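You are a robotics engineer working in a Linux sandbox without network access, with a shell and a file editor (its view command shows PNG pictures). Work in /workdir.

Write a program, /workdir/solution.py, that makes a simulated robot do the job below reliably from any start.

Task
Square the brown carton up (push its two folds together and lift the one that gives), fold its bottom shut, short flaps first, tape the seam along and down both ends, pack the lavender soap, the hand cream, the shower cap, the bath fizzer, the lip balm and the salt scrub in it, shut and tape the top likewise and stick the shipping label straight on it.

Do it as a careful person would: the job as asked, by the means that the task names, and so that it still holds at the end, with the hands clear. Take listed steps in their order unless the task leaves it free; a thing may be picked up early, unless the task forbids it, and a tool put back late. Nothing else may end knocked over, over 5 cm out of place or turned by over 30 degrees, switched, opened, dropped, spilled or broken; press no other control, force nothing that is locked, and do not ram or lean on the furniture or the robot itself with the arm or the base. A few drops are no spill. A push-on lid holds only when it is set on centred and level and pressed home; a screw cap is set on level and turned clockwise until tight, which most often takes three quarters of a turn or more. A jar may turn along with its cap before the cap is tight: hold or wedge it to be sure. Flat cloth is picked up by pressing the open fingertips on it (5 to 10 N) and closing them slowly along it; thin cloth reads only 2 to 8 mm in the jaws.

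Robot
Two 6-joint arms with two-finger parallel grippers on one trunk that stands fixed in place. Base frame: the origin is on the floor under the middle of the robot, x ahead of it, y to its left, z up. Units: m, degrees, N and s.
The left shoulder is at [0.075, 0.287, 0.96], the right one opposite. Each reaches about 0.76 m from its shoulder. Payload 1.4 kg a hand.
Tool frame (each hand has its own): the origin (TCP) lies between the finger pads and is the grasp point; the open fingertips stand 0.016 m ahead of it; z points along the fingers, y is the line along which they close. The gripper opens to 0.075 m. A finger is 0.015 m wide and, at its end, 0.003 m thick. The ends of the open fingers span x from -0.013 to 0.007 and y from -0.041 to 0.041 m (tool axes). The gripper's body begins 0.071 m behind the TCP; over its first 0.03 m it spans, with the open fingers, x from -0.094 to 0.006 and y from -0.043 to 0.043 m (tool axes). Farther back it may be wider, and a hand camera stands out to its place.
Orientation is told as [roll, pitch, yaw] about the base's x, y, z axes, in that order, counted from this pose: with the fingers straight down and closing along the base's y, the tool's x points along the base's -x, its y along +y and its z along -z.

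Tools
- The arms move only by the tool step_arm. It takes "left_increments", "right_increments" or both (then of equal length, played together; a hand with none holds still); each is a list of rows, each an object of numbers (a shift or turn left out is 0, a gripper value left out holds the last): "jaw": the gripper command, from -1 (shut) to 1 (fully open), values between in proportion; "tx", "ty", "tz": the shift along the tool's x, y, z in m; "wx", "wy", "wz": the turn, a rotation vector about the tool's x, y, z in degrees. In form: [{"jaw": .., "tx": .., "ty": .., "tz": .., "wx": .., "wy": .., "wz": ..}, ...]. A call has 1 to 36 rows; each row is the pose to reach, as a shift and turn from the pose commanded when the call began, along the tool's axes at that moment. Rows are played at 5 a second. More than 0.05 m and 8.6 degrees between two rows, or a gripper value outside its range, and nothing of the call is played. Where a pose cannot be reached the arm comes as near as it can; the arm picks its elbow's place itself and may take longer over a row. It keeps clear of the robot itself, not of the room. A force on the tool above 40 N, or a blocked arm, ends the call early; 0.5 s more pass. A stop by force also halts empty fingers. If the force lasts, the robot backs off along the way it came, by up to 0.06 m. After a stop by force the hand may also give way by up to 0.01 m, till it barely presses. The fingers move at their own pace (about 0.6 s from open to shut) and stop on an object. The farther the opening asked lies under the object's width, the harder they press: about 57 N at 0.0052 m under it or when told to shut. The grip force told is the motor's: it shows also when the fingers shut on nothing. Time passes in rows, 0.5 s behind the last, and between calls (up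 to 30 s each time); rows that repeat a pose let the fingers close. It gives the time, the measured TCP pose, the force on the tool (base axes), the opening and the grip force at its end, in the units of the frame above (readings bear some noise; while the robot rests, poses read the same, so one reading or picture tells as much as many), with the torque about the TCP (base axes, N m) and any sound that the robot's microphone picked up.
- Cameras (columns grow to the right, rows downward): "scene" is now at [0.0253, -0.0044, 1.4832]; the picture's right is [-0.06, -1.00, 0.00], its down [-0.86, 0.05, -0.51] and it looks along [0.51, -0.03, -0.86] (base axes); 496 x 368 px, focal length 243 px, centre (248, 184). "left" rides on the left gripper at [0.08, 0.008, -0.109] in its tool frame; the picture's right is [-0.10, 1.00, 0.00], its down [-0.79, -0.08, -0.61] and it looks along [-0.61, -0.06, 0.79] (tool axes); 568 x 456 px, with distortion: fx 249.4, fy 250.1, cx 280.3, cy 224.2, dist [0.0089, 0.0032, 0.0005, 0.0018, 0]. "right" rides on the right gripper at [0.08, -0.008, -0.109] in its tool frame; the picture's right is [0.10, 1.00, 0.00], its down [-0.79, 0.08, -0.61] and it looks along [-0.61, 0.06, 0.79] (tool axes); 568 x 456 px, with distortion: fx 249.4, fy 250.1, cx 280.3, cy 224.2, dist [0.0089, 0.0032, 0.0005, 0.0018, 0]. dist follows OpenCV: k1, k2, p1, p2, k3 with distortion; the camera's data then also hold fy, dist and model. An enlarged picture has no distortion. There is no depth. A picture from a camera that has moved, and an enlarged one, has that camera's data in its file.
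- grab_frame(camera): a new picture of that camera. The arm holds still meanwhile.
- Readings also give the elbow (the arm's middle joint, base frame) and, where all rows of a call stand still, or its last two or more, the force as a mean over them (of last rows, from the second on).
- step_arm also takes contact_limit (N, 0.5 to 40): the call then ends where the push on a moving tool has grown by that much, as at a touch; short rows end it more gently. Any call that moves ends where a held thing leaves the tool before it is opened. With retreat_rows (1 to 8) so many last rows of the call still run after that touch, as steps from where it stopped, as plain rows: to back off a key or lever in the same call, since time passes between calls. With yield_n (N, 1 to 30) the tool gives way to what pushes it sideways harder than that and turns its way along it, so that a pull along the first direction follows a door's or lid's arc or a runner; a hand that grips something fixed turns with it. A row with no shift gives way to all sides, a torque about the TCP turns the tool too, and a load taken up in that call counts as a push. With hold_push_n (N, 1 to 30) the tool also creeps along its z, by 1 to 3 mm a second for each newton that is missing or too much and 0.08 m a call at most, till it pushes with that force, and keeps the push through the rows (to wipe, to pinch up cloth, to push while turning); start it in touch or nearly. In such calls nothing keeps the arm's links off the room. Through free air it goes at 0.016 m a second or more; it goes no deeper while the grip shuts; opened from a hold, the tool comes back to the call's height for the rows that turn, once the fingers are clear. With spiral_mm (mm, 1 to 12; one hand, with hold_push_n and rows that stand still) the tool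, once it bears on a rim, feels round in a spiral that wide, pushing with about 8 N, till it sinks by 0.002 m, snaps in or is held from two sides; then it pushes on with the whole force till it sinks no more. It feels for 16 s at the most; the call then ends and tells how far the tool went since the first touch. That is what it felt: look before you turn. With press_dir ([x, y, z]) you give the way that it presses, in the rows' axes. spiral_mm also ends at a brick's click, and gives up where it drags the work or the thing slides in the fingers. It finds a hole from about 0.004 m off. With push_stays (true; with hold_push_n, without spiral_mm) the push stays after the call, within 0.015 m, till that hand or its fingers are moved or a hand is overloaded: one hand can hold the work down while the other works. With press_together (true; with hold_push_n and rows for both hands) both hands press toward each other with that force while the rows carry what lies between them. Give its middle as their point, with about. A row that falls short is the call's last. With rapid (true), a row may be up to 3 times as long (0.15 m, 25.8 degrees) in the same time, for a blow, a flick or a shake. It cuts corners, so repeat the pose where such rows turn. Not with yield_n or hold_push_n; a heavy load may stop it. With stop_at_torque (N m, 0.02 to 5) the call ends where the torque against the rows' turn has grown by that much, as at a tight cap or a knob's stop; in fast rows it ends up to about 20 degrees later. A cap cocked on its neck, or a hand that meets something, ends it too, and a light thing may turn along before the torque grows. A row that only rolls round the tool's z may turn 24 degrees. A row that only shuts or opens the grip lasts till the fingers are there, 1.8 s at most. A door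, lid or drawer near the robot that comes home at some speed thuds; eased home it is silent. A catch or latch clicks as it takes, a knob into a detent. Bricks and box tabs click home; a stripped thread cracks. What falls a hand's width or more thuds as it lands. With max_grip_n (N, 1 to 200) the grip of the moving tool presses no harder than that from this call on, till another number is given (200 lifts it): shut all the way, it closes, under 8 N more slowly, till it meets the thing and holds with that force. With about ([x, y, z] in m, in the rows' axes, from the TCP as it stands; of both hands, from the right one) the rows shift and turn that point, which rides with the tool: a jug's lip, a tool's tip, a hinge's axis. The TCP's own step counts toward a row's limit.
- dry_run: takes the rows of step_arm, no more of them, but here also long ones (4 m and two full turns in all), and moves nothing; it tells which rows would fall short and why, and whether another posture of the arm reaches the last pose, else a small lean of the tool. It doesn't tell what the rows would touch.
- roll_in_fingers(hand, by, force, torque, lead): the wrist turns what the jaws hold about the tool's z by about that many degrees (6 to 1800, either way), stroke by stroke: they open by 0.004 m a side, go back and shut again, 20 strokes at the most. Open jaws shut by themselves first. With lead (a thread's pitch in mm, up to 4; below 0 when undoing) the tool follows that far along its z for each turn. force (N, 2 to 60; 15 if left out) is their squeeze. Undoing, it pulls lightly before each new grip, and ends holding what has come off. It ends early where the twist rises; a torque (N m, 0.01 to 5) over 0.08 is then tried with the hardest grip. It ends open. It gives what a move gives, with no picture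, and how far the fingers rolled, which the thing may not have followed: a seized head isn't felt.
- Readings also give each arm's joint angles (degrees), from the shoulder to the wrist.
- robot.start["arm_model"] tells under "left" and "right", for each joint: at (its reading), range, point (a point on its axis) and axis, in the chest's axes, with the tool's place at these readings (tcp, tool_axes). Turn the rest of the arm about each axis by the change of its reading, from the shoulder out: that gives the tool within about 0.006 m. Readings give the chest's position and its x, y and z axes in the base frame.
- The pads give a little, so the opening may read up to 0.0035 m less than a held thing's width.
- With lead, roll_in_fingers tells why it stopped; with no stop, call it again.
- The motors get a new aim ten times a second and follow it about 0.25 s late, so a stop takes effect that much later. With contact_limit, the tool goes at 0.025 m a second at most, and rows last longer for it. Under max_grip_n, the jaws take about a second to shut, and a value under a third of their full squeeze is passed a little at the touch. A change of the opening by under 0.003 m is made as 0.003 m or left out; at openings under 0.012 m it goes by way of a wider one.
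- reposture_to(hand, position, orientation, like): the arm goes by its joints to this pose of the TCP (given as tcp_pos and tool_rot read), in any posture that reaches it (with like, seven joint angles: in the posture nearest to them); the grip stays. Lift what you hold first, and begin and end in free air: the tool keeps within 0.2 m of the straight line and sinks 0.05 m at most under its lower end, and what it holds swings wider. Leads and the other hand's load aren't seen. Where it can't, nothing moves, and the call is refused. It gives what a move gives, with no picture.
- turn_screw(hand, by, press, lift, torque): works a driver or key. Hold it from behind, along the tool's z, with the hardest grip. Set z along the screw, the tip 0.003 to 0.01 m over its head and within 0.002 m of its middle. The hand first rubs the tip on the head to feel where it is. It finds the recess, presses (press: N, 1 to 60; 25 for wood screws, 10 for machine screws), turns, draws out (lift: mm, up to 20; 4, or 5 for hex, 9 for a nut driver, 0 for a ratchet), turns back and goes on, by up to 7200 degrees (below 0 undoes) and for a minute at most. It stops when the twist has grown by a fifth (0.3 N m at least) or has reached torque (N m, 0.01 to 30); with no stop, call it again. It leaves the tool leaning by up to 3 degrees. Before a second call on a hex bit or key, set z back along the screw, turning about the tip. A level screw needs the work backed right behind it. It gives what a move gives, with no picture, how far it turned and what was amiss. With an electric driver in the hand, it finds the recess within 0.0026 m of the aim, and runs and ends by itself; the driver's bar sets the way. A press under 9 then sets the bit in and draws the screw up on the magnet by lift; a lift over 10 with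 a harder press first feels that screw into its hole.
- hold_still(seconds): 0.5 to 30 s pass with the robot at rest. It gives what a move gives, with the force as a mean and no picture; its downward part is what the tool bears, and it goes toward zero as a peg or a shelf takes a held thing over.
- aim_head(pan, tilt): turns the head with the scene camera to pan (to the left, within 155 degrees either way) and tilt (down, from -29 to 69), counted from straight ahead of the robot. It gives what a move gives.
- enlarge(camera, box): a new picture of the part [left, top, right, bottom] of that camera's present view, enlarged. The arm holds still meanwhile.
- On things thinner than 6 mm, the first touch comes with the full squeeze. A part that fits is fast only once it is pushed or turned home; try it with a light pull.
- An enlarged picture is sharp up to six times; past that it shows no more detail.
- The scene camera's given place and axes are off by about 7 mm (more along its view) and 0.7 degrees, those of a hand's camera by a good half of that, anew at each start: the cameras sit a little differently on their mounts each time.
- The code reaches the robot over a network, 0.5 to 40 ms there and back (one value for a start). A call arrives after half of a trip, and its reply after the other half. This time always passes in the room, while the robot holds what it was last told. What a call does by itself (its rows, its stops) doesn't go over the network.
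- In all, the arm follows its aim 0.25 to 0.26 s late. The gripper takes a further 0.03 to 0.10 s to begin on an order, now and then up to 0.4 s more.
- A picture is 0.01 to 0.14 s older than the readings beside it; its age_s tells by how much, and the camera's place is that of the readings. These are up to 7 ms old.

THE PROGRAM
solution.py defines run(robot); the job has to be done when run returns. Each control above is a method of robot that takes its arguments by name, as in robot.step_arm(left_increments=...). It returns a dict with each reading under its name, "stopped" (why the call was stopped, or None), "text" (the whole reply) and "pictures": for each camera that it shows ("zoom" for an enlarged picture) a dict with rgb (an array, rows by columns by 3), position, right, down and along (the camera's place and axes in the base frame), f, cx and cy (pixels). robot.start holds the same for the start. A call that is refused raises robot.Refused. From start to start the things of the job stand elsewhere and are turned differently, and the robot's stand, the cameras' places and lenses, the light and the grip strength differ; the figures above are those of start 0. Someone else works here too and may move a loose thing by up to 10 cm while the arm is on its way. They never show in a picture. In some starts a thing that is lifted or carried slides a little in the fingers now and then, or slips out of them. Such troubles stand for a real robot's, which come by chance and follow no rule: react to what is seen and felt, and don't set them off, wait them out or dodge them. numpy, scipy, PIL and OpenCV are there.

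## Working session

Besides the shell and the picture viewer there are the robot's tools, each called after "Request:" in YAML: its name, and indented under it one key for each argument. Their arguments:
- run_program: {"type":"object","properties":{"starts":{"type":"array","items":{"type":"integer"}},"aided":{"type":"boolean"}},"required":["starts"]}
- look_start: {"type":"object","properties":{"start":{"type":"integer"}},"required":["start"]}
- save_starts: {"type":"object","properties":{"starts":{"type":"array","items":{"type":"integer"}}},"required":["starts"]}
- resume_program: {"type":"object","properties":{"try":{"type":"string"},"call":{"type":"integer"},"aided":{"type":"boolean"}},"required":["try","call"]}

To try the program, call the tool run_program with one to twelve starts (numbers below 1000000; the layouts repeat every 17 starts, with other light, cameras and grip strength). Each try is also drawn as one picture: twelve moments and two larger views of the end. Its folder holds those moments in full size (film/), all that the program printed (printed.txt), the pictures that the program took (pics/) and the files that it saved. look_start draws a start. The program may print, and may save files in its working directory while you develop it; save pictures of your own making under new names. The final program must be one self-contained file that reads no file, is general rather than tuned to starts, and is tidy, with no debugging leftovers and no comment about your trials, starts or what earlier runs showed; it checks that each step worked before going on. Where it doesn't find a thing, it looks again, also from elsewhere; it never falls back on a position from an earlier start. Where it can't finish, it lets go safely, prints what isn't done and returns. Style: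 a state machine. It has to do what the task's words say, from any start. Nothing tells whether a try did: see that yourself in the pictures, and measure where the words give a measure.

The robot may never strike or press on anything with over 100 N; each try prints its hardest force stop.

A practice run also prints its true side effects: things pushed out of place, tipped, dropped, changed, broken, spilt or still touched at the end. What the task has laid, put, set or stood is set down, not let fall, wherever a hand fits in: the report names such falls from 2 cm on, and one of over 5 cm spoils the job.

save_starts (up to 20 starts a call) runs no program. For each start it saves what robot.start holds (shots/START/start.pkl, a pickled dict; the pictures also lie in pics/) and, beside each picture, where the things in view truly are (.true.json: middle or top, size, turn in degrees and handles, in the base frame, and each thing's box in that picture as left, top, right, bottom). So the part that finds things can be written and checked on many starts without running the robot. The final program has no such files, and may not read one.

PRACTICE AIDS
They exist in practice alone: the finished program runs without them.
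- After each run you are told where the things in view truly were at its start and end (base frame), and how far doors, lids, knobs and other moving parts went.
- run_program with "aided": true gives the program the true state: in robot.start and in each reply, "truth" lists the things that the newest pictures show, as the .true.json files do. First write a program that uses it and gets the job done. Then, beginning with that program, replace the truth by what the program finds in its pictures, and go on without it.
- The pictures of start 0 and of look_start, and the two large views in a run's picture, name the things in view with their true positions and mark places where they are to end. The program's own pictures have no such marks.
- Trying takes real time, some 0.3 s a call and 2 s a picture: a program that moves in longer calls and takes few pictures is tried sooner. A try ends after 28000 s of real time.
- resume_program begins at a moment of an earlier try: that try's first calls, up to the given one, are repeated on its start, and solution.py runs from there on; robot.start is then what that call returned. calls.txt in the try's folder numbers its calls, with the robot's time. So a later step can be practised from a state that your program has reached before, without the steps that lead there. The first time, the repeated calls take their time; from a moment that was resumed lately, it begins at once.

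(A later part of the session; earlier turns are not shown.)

View /workdir/pics/m.png

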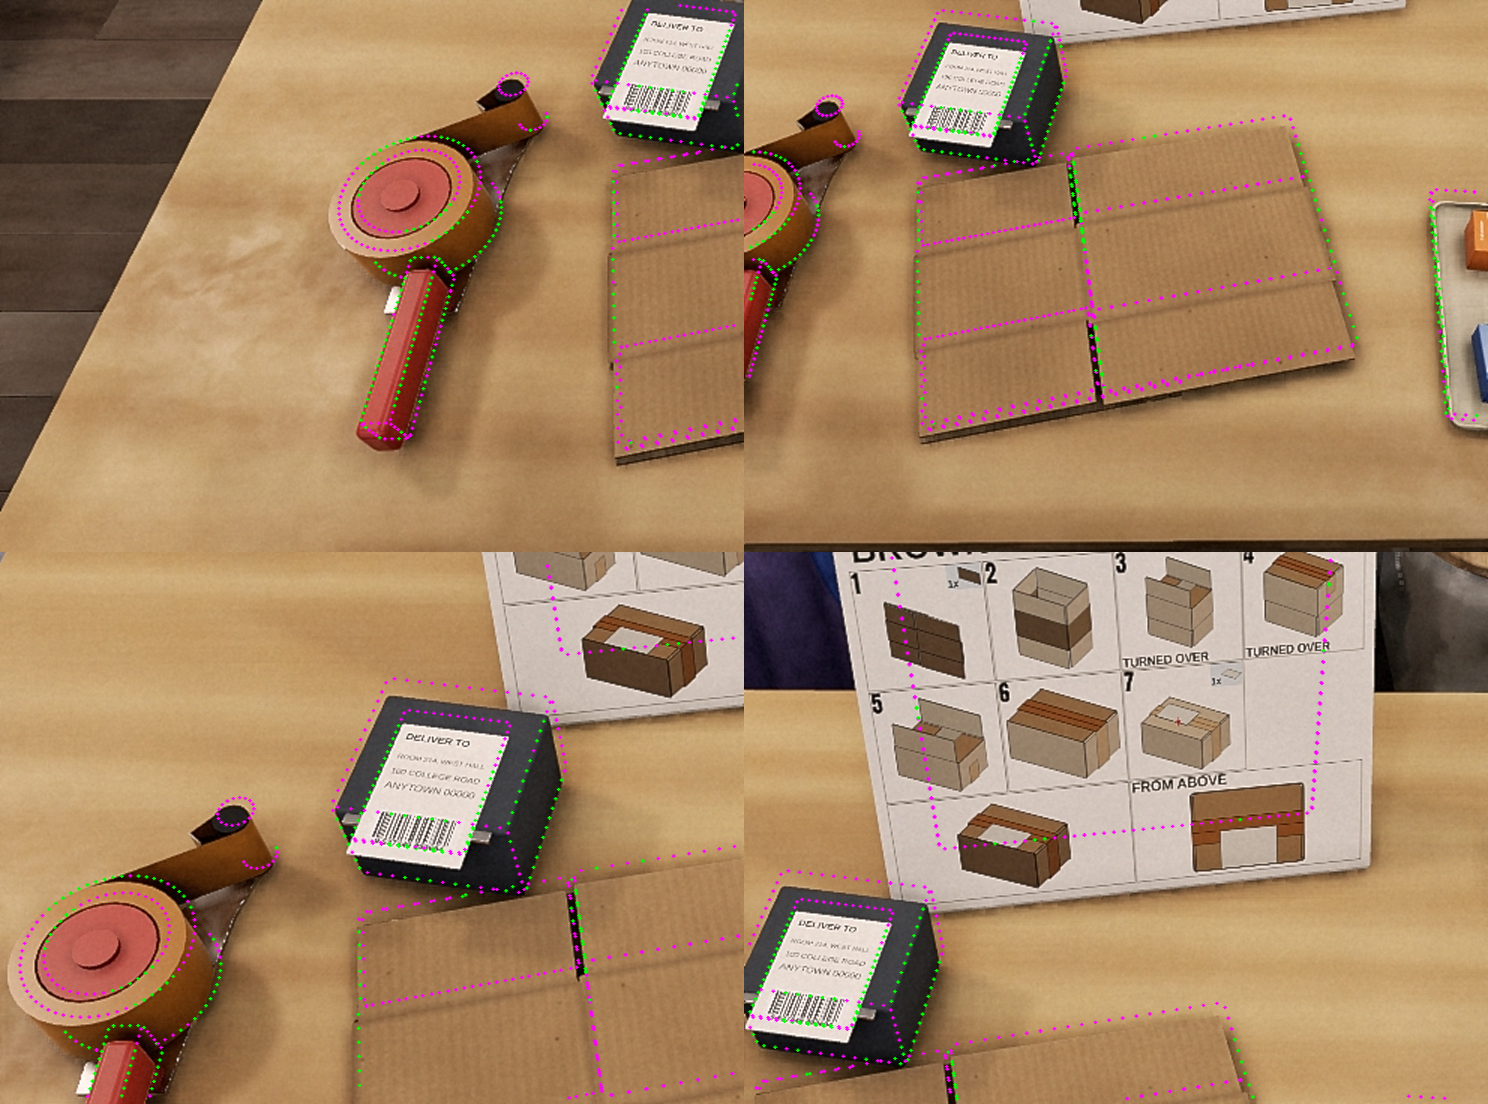

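```bash
cd /workdir/src; cat a_geo.py b_plan.py
```

```text
import cv2
import numpy as np
from scipy import sparse
from scipy.sparse.csgraph import connected_components
from scipy.spatial.transform import Rotation

# ---------------------------------------------------------------- geometry

X, Y, Z = np.eye(3)
TABLE = 0.74


class Trouble(Exception):
    """A step did not work."""


def V(*a):
    return np.array(a, float)


def unit(v):
    return np.asarray(v, float) / np.linalg.norm(v)


def sin(deg):
    return np.sin(np.radians(deg))


def cos(deg):
    return np.cos(np.radians(deg))


def wrap(deg, period=360):
    return (deg + period / 2) % period - period / 2


def heading(v):
    return np.degrees(np.arctan2(v[1], v[0]))


def turn(axis, deg):
    return Rotation.from_rotvec(unit(axis) * np.radians(deg)).as_matrix()


def spin(k, deg):
    """Turns about axis k by an angle or an array of angles."""
    R = np.zeros(np.shape(deg) + (3, 3))
    i, j = (k + 1) % 3, (k + 2) % 3
    R[..., k, k] = 1
    R[..., i, i] = R[..., j, j] = cos(deg)
    R[..., j, i], R[..., i, j] = sin(deg), -sin(deg)
    return R


def axes(z, x=None, y=None):
    z = unit(z)
    x = np.cross(y, z) if x is None else x
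    x = unit(x - z * np.dot(x, z))
    return np.column_stack([x, np.cross(z, x), z])


def pose(p=(0, 0, 0), R=np.eye(3)):
    T = np.eye(4)
    T[:3, :3], T[:3, 3] = R, p
    return T


def flat(x, y, yaw, z=TABLE):
    """A level frame, or an array of them."""
    x, y, yaw, z = np.broadcast_arrays(x, y, yaw, z)
    T = np.tile(np.eye(4), x.shape + (1, 1))
    T[..., :3, :3], T[..., :3, 3] = spin(2, yaw), np.stack([x, y, z], -1)
    return T


def spot_of(T):
    return V(T[0, 3], T[1, 3], heading(T[:3, 0]))


def inv(T):
    return pose(-T[:3, :3].T @ T[:3, 3], T[:3, :3].T)


def at(T, p):
    return np.asarray(p, float) @ T[:3, :3].T + T[:3, 3]


def shifted(T, d):
    return pose(T[:3, 3] + d, T[:3, :3])


def about(T, point, axis, deg):
    R = turn(axis, deg)
    return pose(point + R @ (T[:3, 3] - point), R @ T[:3, :3])


def rotvec(R):
    return Rotation.from_matrix(R).as_rotvec()


def gap(A, B):
    """Distance and angle between two poses."""
    return V(np.linalg.norm(A[:3, 3] - B[:3, 3]), np.degrees(np.linalg.norm(rotvec(A[:3, :3].T @ B[:3, :3]))))


def blend(A, B, s):
    R = Rotation.from_rotvec(rotvec(A[:3, :3].T @ B[:3, :3]) * s).as_matrix()
    return pose(A[:3, 3] + s * (B[:3, 3] - A[:3, 3]), A[:3, :3] @ R)


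def block(T, lo, hi):
    """A box given by two corners in the frame T."""
    return inv(T @ pose((V(*lo) + V(*hi)) / 2)), np.abs(V(*hi) - V(*lo)) / 2


# -------------------------------------------------------------- kinematics

HANDS = ('left', 'right')
SIDE = {'left': 1.0, 'right': -1.0}
OTHER = {'left': 'right', 'right': 'left'}
DOWN = np.diag([-1.0, 1, -1])
FLANGE = np.array([[0.0, 0, 1], [0, 1, 0], [-1, 0, 0]])
TOOL = V(0.044, 0, 0.1663)
TIP = V(0, 0, 0.016)
LIMITS = np.array([[-148, 173], [-88, 118], [2, 175], [-88, 88], [2, 178], [-118, 118.0]])
SERVO = np.radians(V(350, 330, 330, 17, 17, 10))   # N m per degree between a joint and its command
FLEX = V(0, 0.04, 0.04, 0.45, 0.85, 0.8)           # degrees per N m that the motors do not read


def rpy(angles):
    return Rotation.from_euler('xyz', angles, degrees=True).as_matrix() @ DOWN


def tip(p, R, side=0.0):
    """The tool pose that has its fingertips, or the one at tool y = side, at p."""
    return pose(np.asarray(p, float) - R @ (TIP + Y * side), R)


def tip_of(T, side=0.0):
    return at(T, TIP + Y * side)


def links(h, Q):
    """For postures Q: the places of the joints from the shoulder out, and the axes of the link behind each."""
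    s = SIDE[h]
    R1 = spin(2, -s * Q[..., 0])
    R2 = R1 @ spin(1, Q[..., 1])
    R3 = R2 @ spin(1, Q[..., 2] - 90)
    R4 = R3 @ spin(1, Q[..., 3])
    R5 = R4 @ spin(2, s * (Q[..., 4] - 90)) @ spin(0, -s * Q[..., 5]) @ FLANGE
    shoulder = V(0.06, 0.3 * s, 0.96) + R1 @ V(0.02, 0, 0)
    elbow = shoulder + R2 @ V(0, 0, 0.264)
    wrist = elbow + R3 @ V(0.245, 0, 0.06)
    return (shoulder, elbow, wrist, wrist + R4 @ V(0.074, 0, 0)), (R2, R3, R4, R5)


def fk(h, q):
    p, R = links(h, q)
    return pose(p[3] + R[3] @ TOOL, R[3])


def ik(h, T):
    """The postures for tool poses, and the room that each leaves to the nearest limit (about in degrees)."""
    s, R = SIDE[h], T[..., :3, :3]
    w = T[..., :3, 3] - R @ TOOL - V(0.06, 0.3 * s, 0.96)
    swing = np.degrees(np.arctan2(w[..., 1], w[..., 0]))
    M = spin(2, -swing) @ R @ FLANGE.T
    yaw = np.degrees(np.arcsin(np.clip(M[..., 1, 0], -1, 1)))
    pitch = np.degrees(np.arctan2(-M[..., 2, 0], M[..., 0, 0]))
    roll = np.degrees(np.arctan2(-M[..., 1, 2], M[..., 1, 1]))
    out, up = np.hypot(w[..., 0], w[..., 1]) - 0.02 - 0.074 * cos(pitch), w[..., 2] + 0.074 * sin(pitch)
    d, a, b = np.hypot(out, up), 0.264, np.hypot(0.245, 0.06)
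    q2 = np.degrees(np.arctan2(out, up) - np.arccos(np.clip((a * a + d * d - b * b) / (2 * a * d), -1, 1)))
    q3 = 180 + np.degrees(np.arctan2(0.06, 0.245) - np.arccos(np.clip((a * a + b * b - d * d) / (2 * a * b), -1, 1)))
    Q = np.stack([-s * swing, q2, q3, wrap(pitch - q2 - q3 + 90), 90 + s * yaw, -s * roll], -1)
    stretch, axis = a + b - d, np.hypot(w[..., 0], w[..., 1]) - 0.06
    return Q, np.minimum(np.minimum(Q - LIMITS[:, 0], LIMITS[:, 1] - Q).min(-1), 333 * np.minimum(stretch, axis))


def jacobian(h, q, point):
    """The motion of a point on the tool, and the tool's turn, for a radian of each joint."""
    s = SIDE[h]
    p, R = links(h, q)
    axis = np.array([-s * Z, R[0][:, 1], R[0][:, 1], R[0][:, 1], s * R[2][:, 2], -s * R[3][:, 2]])
    origin = np.array([V(0.06, 0.3 * s, 0.96), *p, p[3]])
    return np.r_[np.cross(axis, point - origin).T, axis.T]


def weight(h, q):
    """The torques of the arm's own weight on its joints."""
    (shoulder, elbow, wrist, flange), R = links(h, q)
    parts = [(1.0, (shoulder + elbow) / 2, 2), (0.9, (elbow + wrist) / 2, 3), (0.4, wrist, 3), (0.4, flange, 4),
             (0.8, flange + R[3] @ (TOOL + V(-0.032, 0, -0.092)), 6)]
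    return sum(-9.81 * mass * jacobian(h, q, p)[2] * (np.arange(6) < n) for mass, p, n in parts)


# ---------------------------------------------------------------- planning

FIXED = [block(pose(), (-0.08, -0.425, 0.85), (0.157, 0.425, 0.895)), block(pose(), (-0.075, -0.035, 0.89), (0, 0.035, 1.6)),
         block(pose(), (-0.08, -0.07, 1.4), (0.08, 0.07, 1.6)), block(pose(), (0.1, -1, 0.6), (1.2, 1, TABLE))]
POSTURES = np.array([turn(spin(2, way) @ X, lean) @ spin(2, roll) @ DOWN for lean in range(0, 71, 10)
                     for way in np.linspace(0, 360, max(1, int(36 * sin(lean))), endpoint=False) for roll in range(0, 360, 15)])


def hand_balls(width, tips=True):
    """Balls (x, y, z, radius in the tool frame) that stand for a gripper, with or without its fingertips."""
    finger = ((0.0145, -0.008, 0.0015), (0.003, -0.014, 0.003), (-0.01, -0.022, 0.0045), (-0.03, -0.048, 0.0075),
              (-0.045, -0.074, 0.01), (-0.06, -0.1, 0.012))
    out = [(x, s * (width / 2 + r), z, r) for s in (-1, 1) for z, back, r in finger[0 if tips else 2:]
           for x in np.linspace(back + r, 0.006 - r, 2 + int(-back / 0.03))]
    out += [(x, y, -0.081, 0.011) for x in np.linspace(-0.084, -0.004, 4) for y in (-0.033, 0, 0.033)]
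    out += [(-0.044, 0, z, 0.036) for z in (-0.115, -0.14)]
    return np.array(out + [(0.088, 0, -0.12, 0.02)] + [(x, 0, -0.13, 0.01) for x in (0.005, 0.03, 0.055)])


def balls(h, Q, hand):
    """Centres (postures x balls x 3) and radii of the balls that stand for an arm."""
    (shoulder, elbow, wrist, flange), R = links(h, np.atleast_2d(Q))
    root = elbow + R[1] @ V(0.05, 0, 0.06)
    arm = [shoulder + (elbow - shoulder) * k for k in (0.5, 0.75, 1)] + [root + (wrist - root) * k for k in np.linspace(0, 1, 6)]
    arm += [flange + R[2] @ (Z * z) for z in (0, 0.04, 0.07)]
    tool = flange[:, None] + (hand[:, :3] + TOOL) @ R[3].transpose(0, 2, 1)
    return np.concatenate([np.stack(arm, 1), tool], 1), np.r_[0.05, 0.05, 0.06, [0.04] * 5, 0.047, [0.04] * 3, hand[:, 3]]


def arm_at(h, T, width=0.0):
    P, r = balls(h, ik(h, T)[0], hand_balls(width))
    return P[0], r


def clearance(P, r, blocks, other=None):
    """The least distance of each posture's balls from the boxes and from the balls of the other arm."""
    best = np.full(len(P), 9.0)
    for Ti, half in blocks:
        d = np.abs(at(Ti, P)) - half
        best = np.minimum(best, (np.linalg.norm(np.maximum(d, 0), axis=-1) + np.minimum(d.max(-1), 0) - r).min(1))
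    if other is not None:
        O, radius = other
        d = np.sqrt(np.maximum((P * P).sum(-1)[..., None] + (O * O).sum(-1) - 2 * P @ O.T, 0))
        best = np.minimum(best, (d - r[:, None] - radius).min((1, 2)))
    return best


def route(h, start, goal, hand, blocks, other, margin=0.025):
    """Postures from start to goal that keep the margin, or as much of it as the two ends allow."""
    scale, rng = V(1.5, 1.5, 1.2, 0.7, 0.6, 0.4), np.random.default_rng(0)

    def free(Q):
        return clearance(*balls(h, Q, hand), blocks, other)

    def clear(a, b):
        Q = a + (b - a) * np.linspace(0, 1, 2 + int(np.abs((b - a) * scale).max() / 3))[:, None]
        near_ends = [c + 0.0005 * np.linalg.norm((Q - q) * scale, axis=1) for c, q in zip(ends, (start, goal))]
        return np.all(free(Q) >= np.minimum(margin, np.minimum(*near_ends)))

    ends = np.minimum(free([start, goal]) - 0.002, margin)
    if clear(start, goal):
        return [start, goal]
    trees = [[start]], [[goal]]
    for k in range(2000):
        q = start + (goal - start) * rng.uniform(-0.1, 1.1) + rng.normal(size=6) * (6 + k * 0.04) / scale
        q = np.clip(q, LIMITS[:, 0] + 6, LIMITS[:, 1] - 6)
        if free(q)[0] < margin:
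            continue
        near = [min(tree, key=lambda way: np.linalg.norm((way[-1] - q) * scale) + 10 * len(way)) for tree in trees]
        linked = [clear(way[-1], q) for way in near]
        if all(linked):
            way, out, i = near[0] + [q] + near[1][::-1], [start], 0
            while i < len(way) - 1:
                i = next(j for j in range(len(way) - 1, i, -1) if j == i + 1 or clear(way[i], way[j]))
                out.append(way[i])
            return out
        for tree, way, ok in zip(trees, near, linked):
            if ok:
                tree.append(way + [q])
    raise Trouble(f'there is no free way for the {h} arm')


def trace(h, points, scenes, others=None, width=0.0, side=0.0, cost_of=None, R=POSTURES):
    """Tool poses that take a fingertip through the points with reach and clearance to spare, turning little on the way."""
    hand, quat, stages = hand_balls(width, tips=False), Rotation.from_matrix(R).as_quat(), []
    for k, p in enumerate(points):
        T = np.tile(np.eye(4), (len(R), 1, 1))
        T[:, :3, :3], T[:, :3, 3] = R, p - R @ (TIP + Y * side)
        Q, room = ik(h, T)
        ok = np.flatnonzero(room > min(2, room.max() - 3))
        cost = 2 * np.maximum(0, 1 - room[ok] / 20) ** 2 + (0 if cost_of is None else cost_of(k, R[ok]))
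        clear = clearance(*balls(h, Q[ok], hand), FIXED + list(scenes[k % len(scenes)]))
        cost += 2 * np.maximum(0, 1 - clear / 0.015) ** 2
        keep = np.argsort(cost)[:400]
        ok, cost, clear, back = ok[keep], cost[keep], clear[keep], None
        if others is not None:
            apart = clearance(*balls(h, Q[ok], hand), [], others[k % len(others)])
            cost += 3 * np.maximum(0, 1 - apart / 0.035) ** 2
            clear = np.minimum(clear, apart)  # dev
        if stages:
            move = np.degrees(2 * np.arccos(np.minimum(1, np.abs(quat[ok] @ quat[stages[-1][0]].T))))
            total = stages[-1][1] + move / 60 + 0.3 * (move / 20) ** 2
            back, cost = total.argmin(1), cost + total.min(1)
        stages.append((ok, cost, back, T[ok], room[ok], clear))
    i, out = stages[-1][1].argmin(), []
    notes = []  # dev
    for _, _, back, T, room, clear in stages[::-1]:
        out.append(T[i])
        notes.append(f'{room[i]:.0f}/{clear[i] * 1000:.0f}')  # dev
        i = i if back is None else back[i]
    log('   trace', h, round(stages[-1][1].min(), 1), *notes[::-1])  # dev
    return out[::-1]


def choose(h, options, scenes, width=0.0, other=None, cost=0.0, hand=None):
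    """Which path (options x steps x poses) has the most reach and clearance to spare; scenes holds each step's boxes."""
    Q, room = ik(h, np.asarray(options))
    room, hand = room.min(1), hand_balls(width, tips=False) if hand is None else hand
    ok = np.argsort(np.broadcast_to(cost, len(room)) - np.minimum(room, 20) / 15)[:400]
    clear, apart = np.full(len(room), -1.0), np.full(len(room), 9.0)
    steps = [balls(h, Q[ok, k], hand) for k in range(Q.shape[1])]
    clear[ok] = np.min([clearance(*b, FIXED + list(scenes[k % len(scenes)])) for k, b in enumerate(steps)], 0)
    apart[ok] = np.min([clearance(*b, [], other) for b in steps], 0)
    spare = np.array([room / 15, clear / 0.01, apart / 0.03])
    i = int((np.minimum(spare.min(0), 1) + 0.1 * np.minimum(spare, 2).sum(0) - cost).argmax())
    log('   choose', h, i, f'room {room[i]:.0f} clear {clear[i] * 1000:.0f} apart {apart[i] * 1000:.0f}')  # dev
    return i
```

```bash
cd /workdir/src; cat c_arms.py d_carton.py dev_rig.py x1.py x2.py
```

```text
# -------------------------------------------------------------------- arms

class Load:
    """What a hand holds, in its tool frame: balls that stand for it, its mass and middle, and the point that does the work."""

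    def __init__(self, balls=np.zeros((0, 4)), mass=0.0, middle=TIP, point=TIP):
        self.balls, self.mass, self.middle, self.point = balls, mass, middle, point


EMPTY = Load()


class Arms:
    """The two arms, addressed by where the tools truly are.

    The joints are soft, so each command is the aim plus a bias that is learnt from the readings
    as the arm goes, plus the lead that it takes to push with a wanted force."""

    def __init__(self, robot):
        self.robot, self.last = robot, robot.start
        self.zero = {h: np.zeros(6) for h in HANDS}
        self.bias = {h: np.zeros(6) for h in HANDS}
        self.push = {h: np.zeros(3) for h in HANDS}
        self.drag = {h: np.zeros(3) for h in HANDS}
        self.load = dict.fromkeys(HANDS, EMPTY)
        self.sent = {h: self.read(h) for h in HANDS}
        self.aim = {h: self.tcp(h) for h in HANDS}

    def call(self, name, **args):
        reply = getattr(self.robot, name)(**args)
        if 'left_tcp_pos' in reply:
            self.last = reply
        return reply

    def read(self, h):
        return pose(self.last[h + '_tcp_pos'], rpy(self.last[h + '_tool_rot']))

    def width(self, h):
        return self.last[h + '_width']

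    def strain(self, h):
        """The torques with which the motors press toward their command."""
        return SERVO * (ik(h, self.sent[h])[0] - ik(h, self.read(h))[0])

    def joints(self, h):
        q = ik(h, self.read(h))[0]
        return q + self.zero[h] + FLEX * (weight(h, q) - self.strain(h))

    def tcp(self, h):
        return fk(h, self.joints(h))

    def force(self, h):
        """The force with which the tool pushes on its work."""
        return -np.array(self.last[h + '_force']) - 9.81 * self.load[h].mass * Z

    def body(self, h):
        P, r = balls(h, self.joints(h), np.r_[hand_balls(self.width(h)), self.load[h].balls])
        return P[0], r

    def command(self, h, T):
        q, load = ik(h, T)[0], self.load[h]
        torque = jacobian(h, q, at(T, load.point))[:3].T @ (self.push[h] + self.drag[h]) + 9.81 * load.mass * jacobian(h, q, at(T, load.middle))[2]
        lead = torque * (1 / SERVO + FLEX)
        return fk(h, q - self.zero[h] - FLEX * weight(h, q) + self.bias[h] + lead)

    def move(self, paths, v=0.2, w=40, rest=0, width=None, **options):
        """Takes each hand through its list of poses, together; tells whether a touch ended it early."""
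        paths = {h: P if isinstance(P, list) else [P] for h, P in paths.items()}
        rows = {h: [(self.sent[h], self.aim[h])] for h in paths}
        for k in range(max(map(len, paths.values()))):
            goal = {h: P[min(k, len(P) - 1)] for h, P in paths.items()}
            ends = {h: (rows[h][-1], (self.command(h, T), T)) for h, T in goal.items()}
            n = max(1, int(np.ceil(max(max(gap(a[0], b[0]) * 5 / (v, w)) for a, b in ends.values()) - 0.01)))
            for h, (a, b) in ends.items():
                rows[h] += [(blend(a[0], b[0], i / n), blend(a[1], b[1], i / n)) for i in range(1, n + 1)]
        rows = {h: R[1:] + R[-1:] * rest for h, R in rows.items()}
        return any(self.send({h: R[k:k + 36] for h, R in rows.items()}, width or {}, options)
                   for k in range(0, max(map(len, rows.values())), 36))

    def send(self, rows, width, options):
        args, before = {}, {h: (self.sent[h], self.aim[h]) for h in rows}
        for h, R in rows.items():
            steps = [inv(self.sent[h]) @ T for T, _ in R]
            values = [map(float, (*D[:3, 3], *np.degrees(rotvec(D[:3, :3])))) for D in steps]
            jaw = {'jaw': float(np.clip(width[h] / 0.0375 - 1, -1, 1))} if h in width else {}
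            args[h + '_increments'] = [dict(zip(('tx', 'ty', 'tz', 'wx', 'wy', 'wz'), row), **jaw) for row in values]
        reply = self.call('step_arm', **args, **options)
        stopped = reply['stopped'] or ''
        for h, R in rows.items():
            self.sent[h], self.aim[h] = R[-1]
            if "row's line" in stopped:
                line = [(blend(a[0], b[0], s), blend(a[1], b[1], s)) for a, b in zip([before[h]] + R, R) for s in np.linspace(0, 1, 11)]
                self.sent[h], self.aim[h] = min(line, key=lambda p: np.hypot(*(gap(p[0], self.read(h)) * (1, 0.002))))
            elif stopped or (h + ' hand out of reach' in reply['text'] and any(gap(self.sent[h], self.read(h)) > (0.005, 2))):
                self.sent[h] = self.read(h)
                self.relax(h)
        if stopped and "row's line" not in stopped:
            raise Trouble(stopped)
        if 'would meet' in reply['text']:
            raise Trouble('an arm is in the way of the other')
        return bool(stopped)

    def error(self, h):
        return at(self.aim[h], self.load[h].point) - at(self.tcp(h), self.load[h].point)

    def learn(self, h, most, gain=0.7):
        """Adds to the bias what the tool is off its aim, or off its force along a wanted push; most (N) bounds it."""
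        T, wanted = self.tcp(h), np.linalg.norm(self.push[h])
        J = jacobian(h, self.joints(h), at(T, self.load[h].point))
        error = np.r_[self.error(h), rotvec(self.aim[h][:3, :3] @ T[:3, :3].T)]
        n = self.push[h] / max(wanted, 1e-9)
        error[:3] -= n * (n @ error[:3])
        step = np.degrees(np.linalg.lstsq(J, error, rcond=0.01)[0]) + J[:3].T @ n * (wanted - n @ self.force(h)) / SERVO
        bound = (V(2, 2, 2, 0.3, 0.3, 0.2) + most * V(0.45, 0.45, 0.4, 0.24, 0.17, 0.08)) / SERVO + (wanted > 0) * V(2, 2, 2, 0, 0, 0)
        self.bias[h] = np.clip(self.bias[h] + gain * step, -bound, bound)

    def follow(self, paths, hold=(), most=12, v=0.08, w=30, **options):
        """Like move, but pose by pose, learning the bias on the way; the hands in hold keep their place."""
        paths = {h: P if isinstance(P, list) else [P] for h, P in paths.items()}
        for k in range(max(map(len, paths.values()))):
            goal = {h: self.aim[h] for h in hold} | {h: P[min(k, len(P) - 1)] for h, P in paths.items()}
            self.move(goal, v, w, **options)
            for h in goal:
                self.learn(h, most)

    def settle(self, *hands, near=0.0012, most=6):
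        for _ in range(4):
            if all(np.linalg.norm(self.error(h)) < near for h in hands):
                return
            for h in hands:
                self.learn(h, most)
            self.move({h: self.aim[h] for h in hands})

    def forget(self, h):
        self.bias[h], self.push[h], self.drag[h] = np.zeros(6), np.zeros(3), np.zeros(3)

    def relax(self, *hands):
        """Stops pushing: the tools are to stay where they are."""
        for h in hands:
            self.aim[h] = self.tcp(h)
            self.forget(h)

    def grip(self, h, width, rows=4, **options):
        self.move({h: self.aim[h]}, rest=rows - 1, width={h: width}, **options)

    def touch(self, h, way, force=3):
        return self.move({h: shifted(self.aim[h], way)}, v=0.02, contact_limit=force)

    def travel(self, h, goal, blocks=(), width=None):
        """Takes a hand through free air to a pose, round the boxes and the other arm."""
        q, room = ik(h, goal)
        if room < 0:
            raise Trouble(f'a pose is out of reach of the {h} arm')
        hand = np.r_[hand_balls(max(self.width(h), width or 0)), self.load[h].balls]
        way = route(h, ik(h, self.aim[h])[0], q, hand, FIXED + list(blocks), self.body(OTHER[h]))
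        self.swing({h: way}, width=None if width is None else {h: width})

    def swing(self, ways, **options):
        """Takes arms by their joints through lists of postures, together."""
        paths, shares = {h: [] for h in ways}, np.linspace(0, 1, 11)
        for k in range(1, min(map(len, ways.values()))):
            fine = [[fk(h, Q[k - 1] + (Q[k] - Q[k - 1]) * s) for s in shares] for h, Q in ways.items()]
            n = max(1, int(np.ceil(10 * max(max(gap(A, B) * 5 / (0.21, 38)) for F in fine for A, B in zip(F, F[1:])))))
            for h, Q in ways.items():
                paths[h] += [fk(h, Q[k - 1] + (Q[k] - Q[k - 1]) * i / n) for i in range(1, n + 1)]
        for h in ways:
            self.forget(h)
        self.move(paths, v=0.245, w=42.5, **options)


PARK = {h: pose([0.1, 0.62 * s, 1.0], rpy([0, 0, 60 * s])) for h, s in SIDE.items()}
ASIDE = {h: pose([0.3, 0.33 * s, 1.0], DOWN) for h, s in SIDE.items()}


# ------------------------------------------------------- the carton's shape

HALF = V(0.11, 0.075)      # half the inner length and width
FLAP, CARD = 0.075, 0.0035
WALL = 0.101               # height of the long walls; the short ones end CREASE lower at the shut end
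CREASE = 0.005
FLOOR, RIM = 0.0075, 0.1028     # inside the upright carton; its long creases
FAR, LEFT, NEAR, RIGHT = range(4)


def flap_frame(S, rim, which, deg):
    """A flap of the standing carton S: origin in the middle of its crease, z up the flap, x out of its outer face."""
    return S @ flat(0, 0, 90 * which, 0) @ pose([HALF[which % 2], 0, rim - CREASE * (1 - which % 2)], spin(1, -deg))


def carton_blocks(S, rim, angles, solid=False):
    out = [block(S, (-0.115, -0.08, 0), (0.115, 0.08, rim))] if solid else []
    for k, deg in enumerate(angles):
        w = HALF[1 - k % 2]
        if deg is not None:
            out.append(block(flap_frame(S, rim, k, deg), (0, -w, 0), (0.004, w, FLAP)))
        if not solid:
            out.append(block(flap_frame(S, rim, k, 0), (0, -w, -rim), (0.004, w, 0)))
    return out


import pickle, os, time
np.set_printoptions(precision=4, suppress=True, linewidth=170)
def log(*a):
    with open('log.txt', 'a') as f: print(*a, file=f)
def each(run, name):
    with open(f'/workdir/runs/{run}/{name}.pkl', 'rb') as f:
        while True:
            try: yield pickle.load(f)
            except EOFError: return
def cam_pose(pic): return pose(pic['position'], np.column_stack([pic['right'], pic['down'], pic['along']]))
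def proj(pic, p):
    d = at(inv(cam_pose(pic)), p)
    return np.stack([pic['cx'] + pic['f'] * d[..., 0] / d[..., 2], pic['cy'] + pic.get('fy', pic['f']) * d[..., 1] / d[..., 2]], -1)
ZERO11 = {'left': V(-0.14, 0.47, -0.63, 2.5, -0.18, -1.65), 'right': V(-0.12, 0.0, 0.12, 1.37, -0.19, -0.53)}
def mm(p): return (np.asarray(p) * 1000).round().astype(int)
class Dev(Arms):
    KEEP = ('zero', 'bias', 'push', 'drag', 'sent', 'aim', 'n', 'truth')
    def __init__(self, robot):
        self.n = 0; self.truth = {}; super().__init__(robot)
    def call(self, name, **kw):
        with open('states.pkl', 'ab') as f: pickle.dump({k: getattr(self, k) for k in self.KEEP}, f)
        r = super().call(name, **kw); self.n += 1
        if 'truth' in r and r['pictures']:
            self.fresh = r['truth']
            for t in r['truth']: self.truth[t['name']] = t
            with open('truth.pkl', 'ab') as f: pickle.dump((self.n, name, r['truth']), f)
        if name == 'step_arm':
            extra = [l for l in r['text'].split('\n') if not l.startswith(('t:', 'stops so far', 'left_', 'right_', 'chest', 'head', 'left joints', 'right joints'))]
            if extra: log('   call', self.n, '|', ' / '.join(extra).replace("the force on the tool changed by as much as was asked; the commanded pose now lies on the row's line, as far along as the tool got", 'CONTACT')[:300])
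        return r
    def mark(self, name, **kw):
        log('MARK', name, self.n); pickle.dump(({k: getattr(self, k) for k in self.KEEP}, kw), open(f'mark_{name}.pkl', 'wb'))
    def restore(self, run, name):
        d, kw = pickle.load(open(f'/workdir/runs/{run}/mark_{name}.pkl', 'rb')); d.pop('load', 0); self.__dict__.update(d); return kw
    def back(self, run, n): self.__dict__.update(next(d for d in each(run, 'states') if d['n'] == n))
    def old(self, run, n):
        for k, cmd, r in each(run, 'rec'):
            if k <= n: self.sent = dict(cmd)
        for k, name, things in each(run, 'truth'):
            if k <= n: self.truth.update({t['name']: t for t in things})
        self.n = n; self.zero = ZERO11; self.aim = {h: self.tcp(h) for h in HANDS}
    def show(self, tag='', hands=HANDS, F=None):
        out = []
        for h in hands:
            T = self.tcp(h); R = np.eye(3) if F is None else F[:3, :3].T; p = at(T, self.load[h].point); p = p if F is None else at(inv(F), p)
            out.append(f"{h[0]} {mm(p)} e{mm(-R @ self.error(h))} {gap(T, self.aim[h])[1]:.0f}d F{(R @ self.force(h)).round().astype(int)} w{self.width(h) * 1000:.0f}")
        log(f'[{self.n}] {tag}', ' | '.join(out))
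    def snap(self, p, times=2.5, tag=''):
        if not hasattr(self, 'pic'): self.pic = self.call('grab_frame', camera='scene')['pictures']['scene']
        u, v = proj(self.pic, p); H, W = self.pic['rgb'].shape[:2]; a, b = W / times / 2, H / times / 2
        u = np.clip(u, a, W - a); v = np.clip(v, b, H - b)
        self.call('enlarge', camera='scene', box=[int(u - a), int(v - b), int(u + a), int(v + b)]); self.tell(tag)
    def peek(self, h, tag=''):
        pic = self.call('grab_frame', camera=h)['pictures'][h]; self.tell(tag); return pic
    def tell(self, tag=''):
        out = []
        for t in self.fresh:
            if t['name'].startswith('brown carton') and 'now' in t: out.append(f"{''.join(w[0] for w in t['name'][13:].replace(' flap','').replace('bottom','Bottom').replace('top','Top').split())}={t['now']:.0f}")
            elif t['name'] == 'brown carton': out.append(f"{mm(t['centre'])}y{t['yaw']:.0f}t{t.get('tilt','')}")
            elif 'tape' in t['name']: out.append(f"{t['name']} {mm(t['centre'])} y{t['yaw']:.0f} t{t['tilt']} z{mm(t['foot_top_z'])}")
        log('     ', tag, ' '.join(sorted(out)))
def check(h, Ts, blocks=(), width=0.0, other=None, tag=''):
    Q, room = ik(h, np.array(Ts))
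    log('   check', tag, h, 'room', room.round(), 'clear', mm(clearance(*balls(h, Q, hand_balls(width, False)), FIXED[:3] + list(blocks))), 'apart', mm(clearance(*balls(h, Q, hand_balls(width)), [], other)) if other is not None else '')
def true_stand(g, th=90):
    c = g.truth['brown carton']; R = turn(Z, c['yaw'] + 180)
    return pose(V(*c['centre'][:2], TABLE) + R @ V(-0.075 * cos(th), -0.075 * sin(th) - 0.00175, 0), R)
def true_gun(g):
    t = g.truth.get('red tape gun', {'centre': [0.441, 0.409], 'yaw': 1}); return flat(*t['centre'][:2], t['yaw'], TABLE + GUN_HALF) @ pose([0.136, -0.053, 0])
def run(robot):
    g = Dev(robot)
    try: trial(g)
    except Trouble as e:
        log('TROUBLE', e); g.show()
S_ = [np.eye(4)]
def true_upright(g):
    t = g.truth['brown carton inside']; return flat(*t['top'][:2], wrap(t['yaw'] - 30, 180) + 30)
FEEDER11 = [block(flat(.615, .217, -9), (-.085, -.06, 0), (.08, .06, .08)), block(flat(.391, -.342, -4), (-.11, -.135, 0), (.11, .135, .04))]
G11 = flat(0.42, 0.46, -55, TABLE + GUN_HALF) @ pose(-ROLL)
PARTS = {'': (0, .0768, 0), 'back wall': (0, -.0768, 0), 'left wall': (.1118, 0, 0), 'right wall': (-.1118, 0, 0), 'front bottom flap': (0, .0375, .0523), 'back bottom flap': (0, -.0375, .0523),
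         'left bottom flap': (.0725, 0, .0455), 'right bottom flap': (-.0725, 0, .0455), 'inside': (0, 0, .0445)}
def true_body(g):
    A, B = [], []
    for t in g.fresh:
        n = t['name'][13:]
        if t['name'].startswith('brown carton') and n in PARTS: A.append(PARTS[n]); B.append(t.get('centre', t.get('top')))
    A, B = np.array(A), np.array(B); R = Rotation.align_vectors(B - B.mean(0), A - A.mean(0))[0].as_matrix()
    return pose(B.mean(0) - R @ A.mean(0), R)
def in_hand(g, B):
    g.snap(B[:3, 3], 2); T = true_body(g); D = inv(B) @ T
    log('      carton off', mm(D[:3, 3]), np.degrees(rotvec(D[:3, :3])).round(), 'tips', *[mm(at(inv(T), tip_of(g.tcp(h), s * g.width(h) / 2))) for h in HANDS for s in (-1, 1)])
def true_good(g, good):
    t = g.truth[good.name]; return flat(*t['centre'][:2], t['yaw'], t['centre'][2])
def goods_in(g, S):
    log('      in:', *[f"{t['name'].split()[-1]} {mm(at(inv(S), t['centre']))} y{wrap(t['yaw'] - heading(S[:3, 0]), 180):.0f} t{t['tilt']}" for t in g.fresh if t['name'] in [k.name for k in GOODS] and t['centre'][1] > -.12])
def trial(g):
    t=time.time(); e=Eyes(g); e.calibrate(); log('took',time.time()-t,time.process_time(),g.last['t'])
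    views=[e.head(V(*p,TABLE),r) for p,r in (((.45,0),.5),((.42,.45),.22),((.42,.08),.25),((.43,-.3),.22),((.6,.28),.2),((.8,0),.25))]
    pickle.dump(([v.__dict__ for v in views],g.truth,e.whole.T,e.mount,g.zero),open('survey.pkl','wb'))
def trial(g):
    g.restore('038_start11','two'); rim=0.176; release(g,'right'); g.snap(V(.4,0,.92)); S=true_stand(g,90); C=at(S,Z*rim)
    low=bar(S,rim,-0.012); out=[bar(S,rim,0.02,10),shifted(bar(S,rim,0.07,20),S[:3,1]*0.015),shifted(bar(S,rim,0.12,35),S[:3,1]*0.04)]
    O=[arm_at('left',low)]*7+[arm_at('left',out[-1])]*4
    P=long_path(g,'right',S,rim,RIGHT,0.03,O,0)
    blocks=carton_blocks(S,rim,(65,0,65,0),True)
    g.travel('right',P[0],blocks,width=0)
    check('left',[low]+out,carton_blocks(S,rim,(None,0,None,35)),other=g.body('right'))
    g.travel('left',bar(S,rim,0.05,10),blocks,width=0)
    g.follow({'left':[bar(S,rim,0.03,8),bar(S,rim,0.01),low,low]}); g.show('bar',F=S); g.snap(C); g.peek('right')
    for a,b in ((1,4),(4,7)):
        g.follow({'right':P[a:b]},hold=['left']); g.show(b,F=S); g.snap(C)
    g.relax('left'); g.move({'left':out},v=0.08); g.show('out',F=S); g.snap(C)
    g.follow({'right':P[7:]}); g.show('L1',F=S); g.snap(C)
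    g.push['right']=-Z*15; g.follow({'right':[P[-1]]*2}); g.show('L1',F=S); g.snap(C); g.mark('L1',S=S)
```

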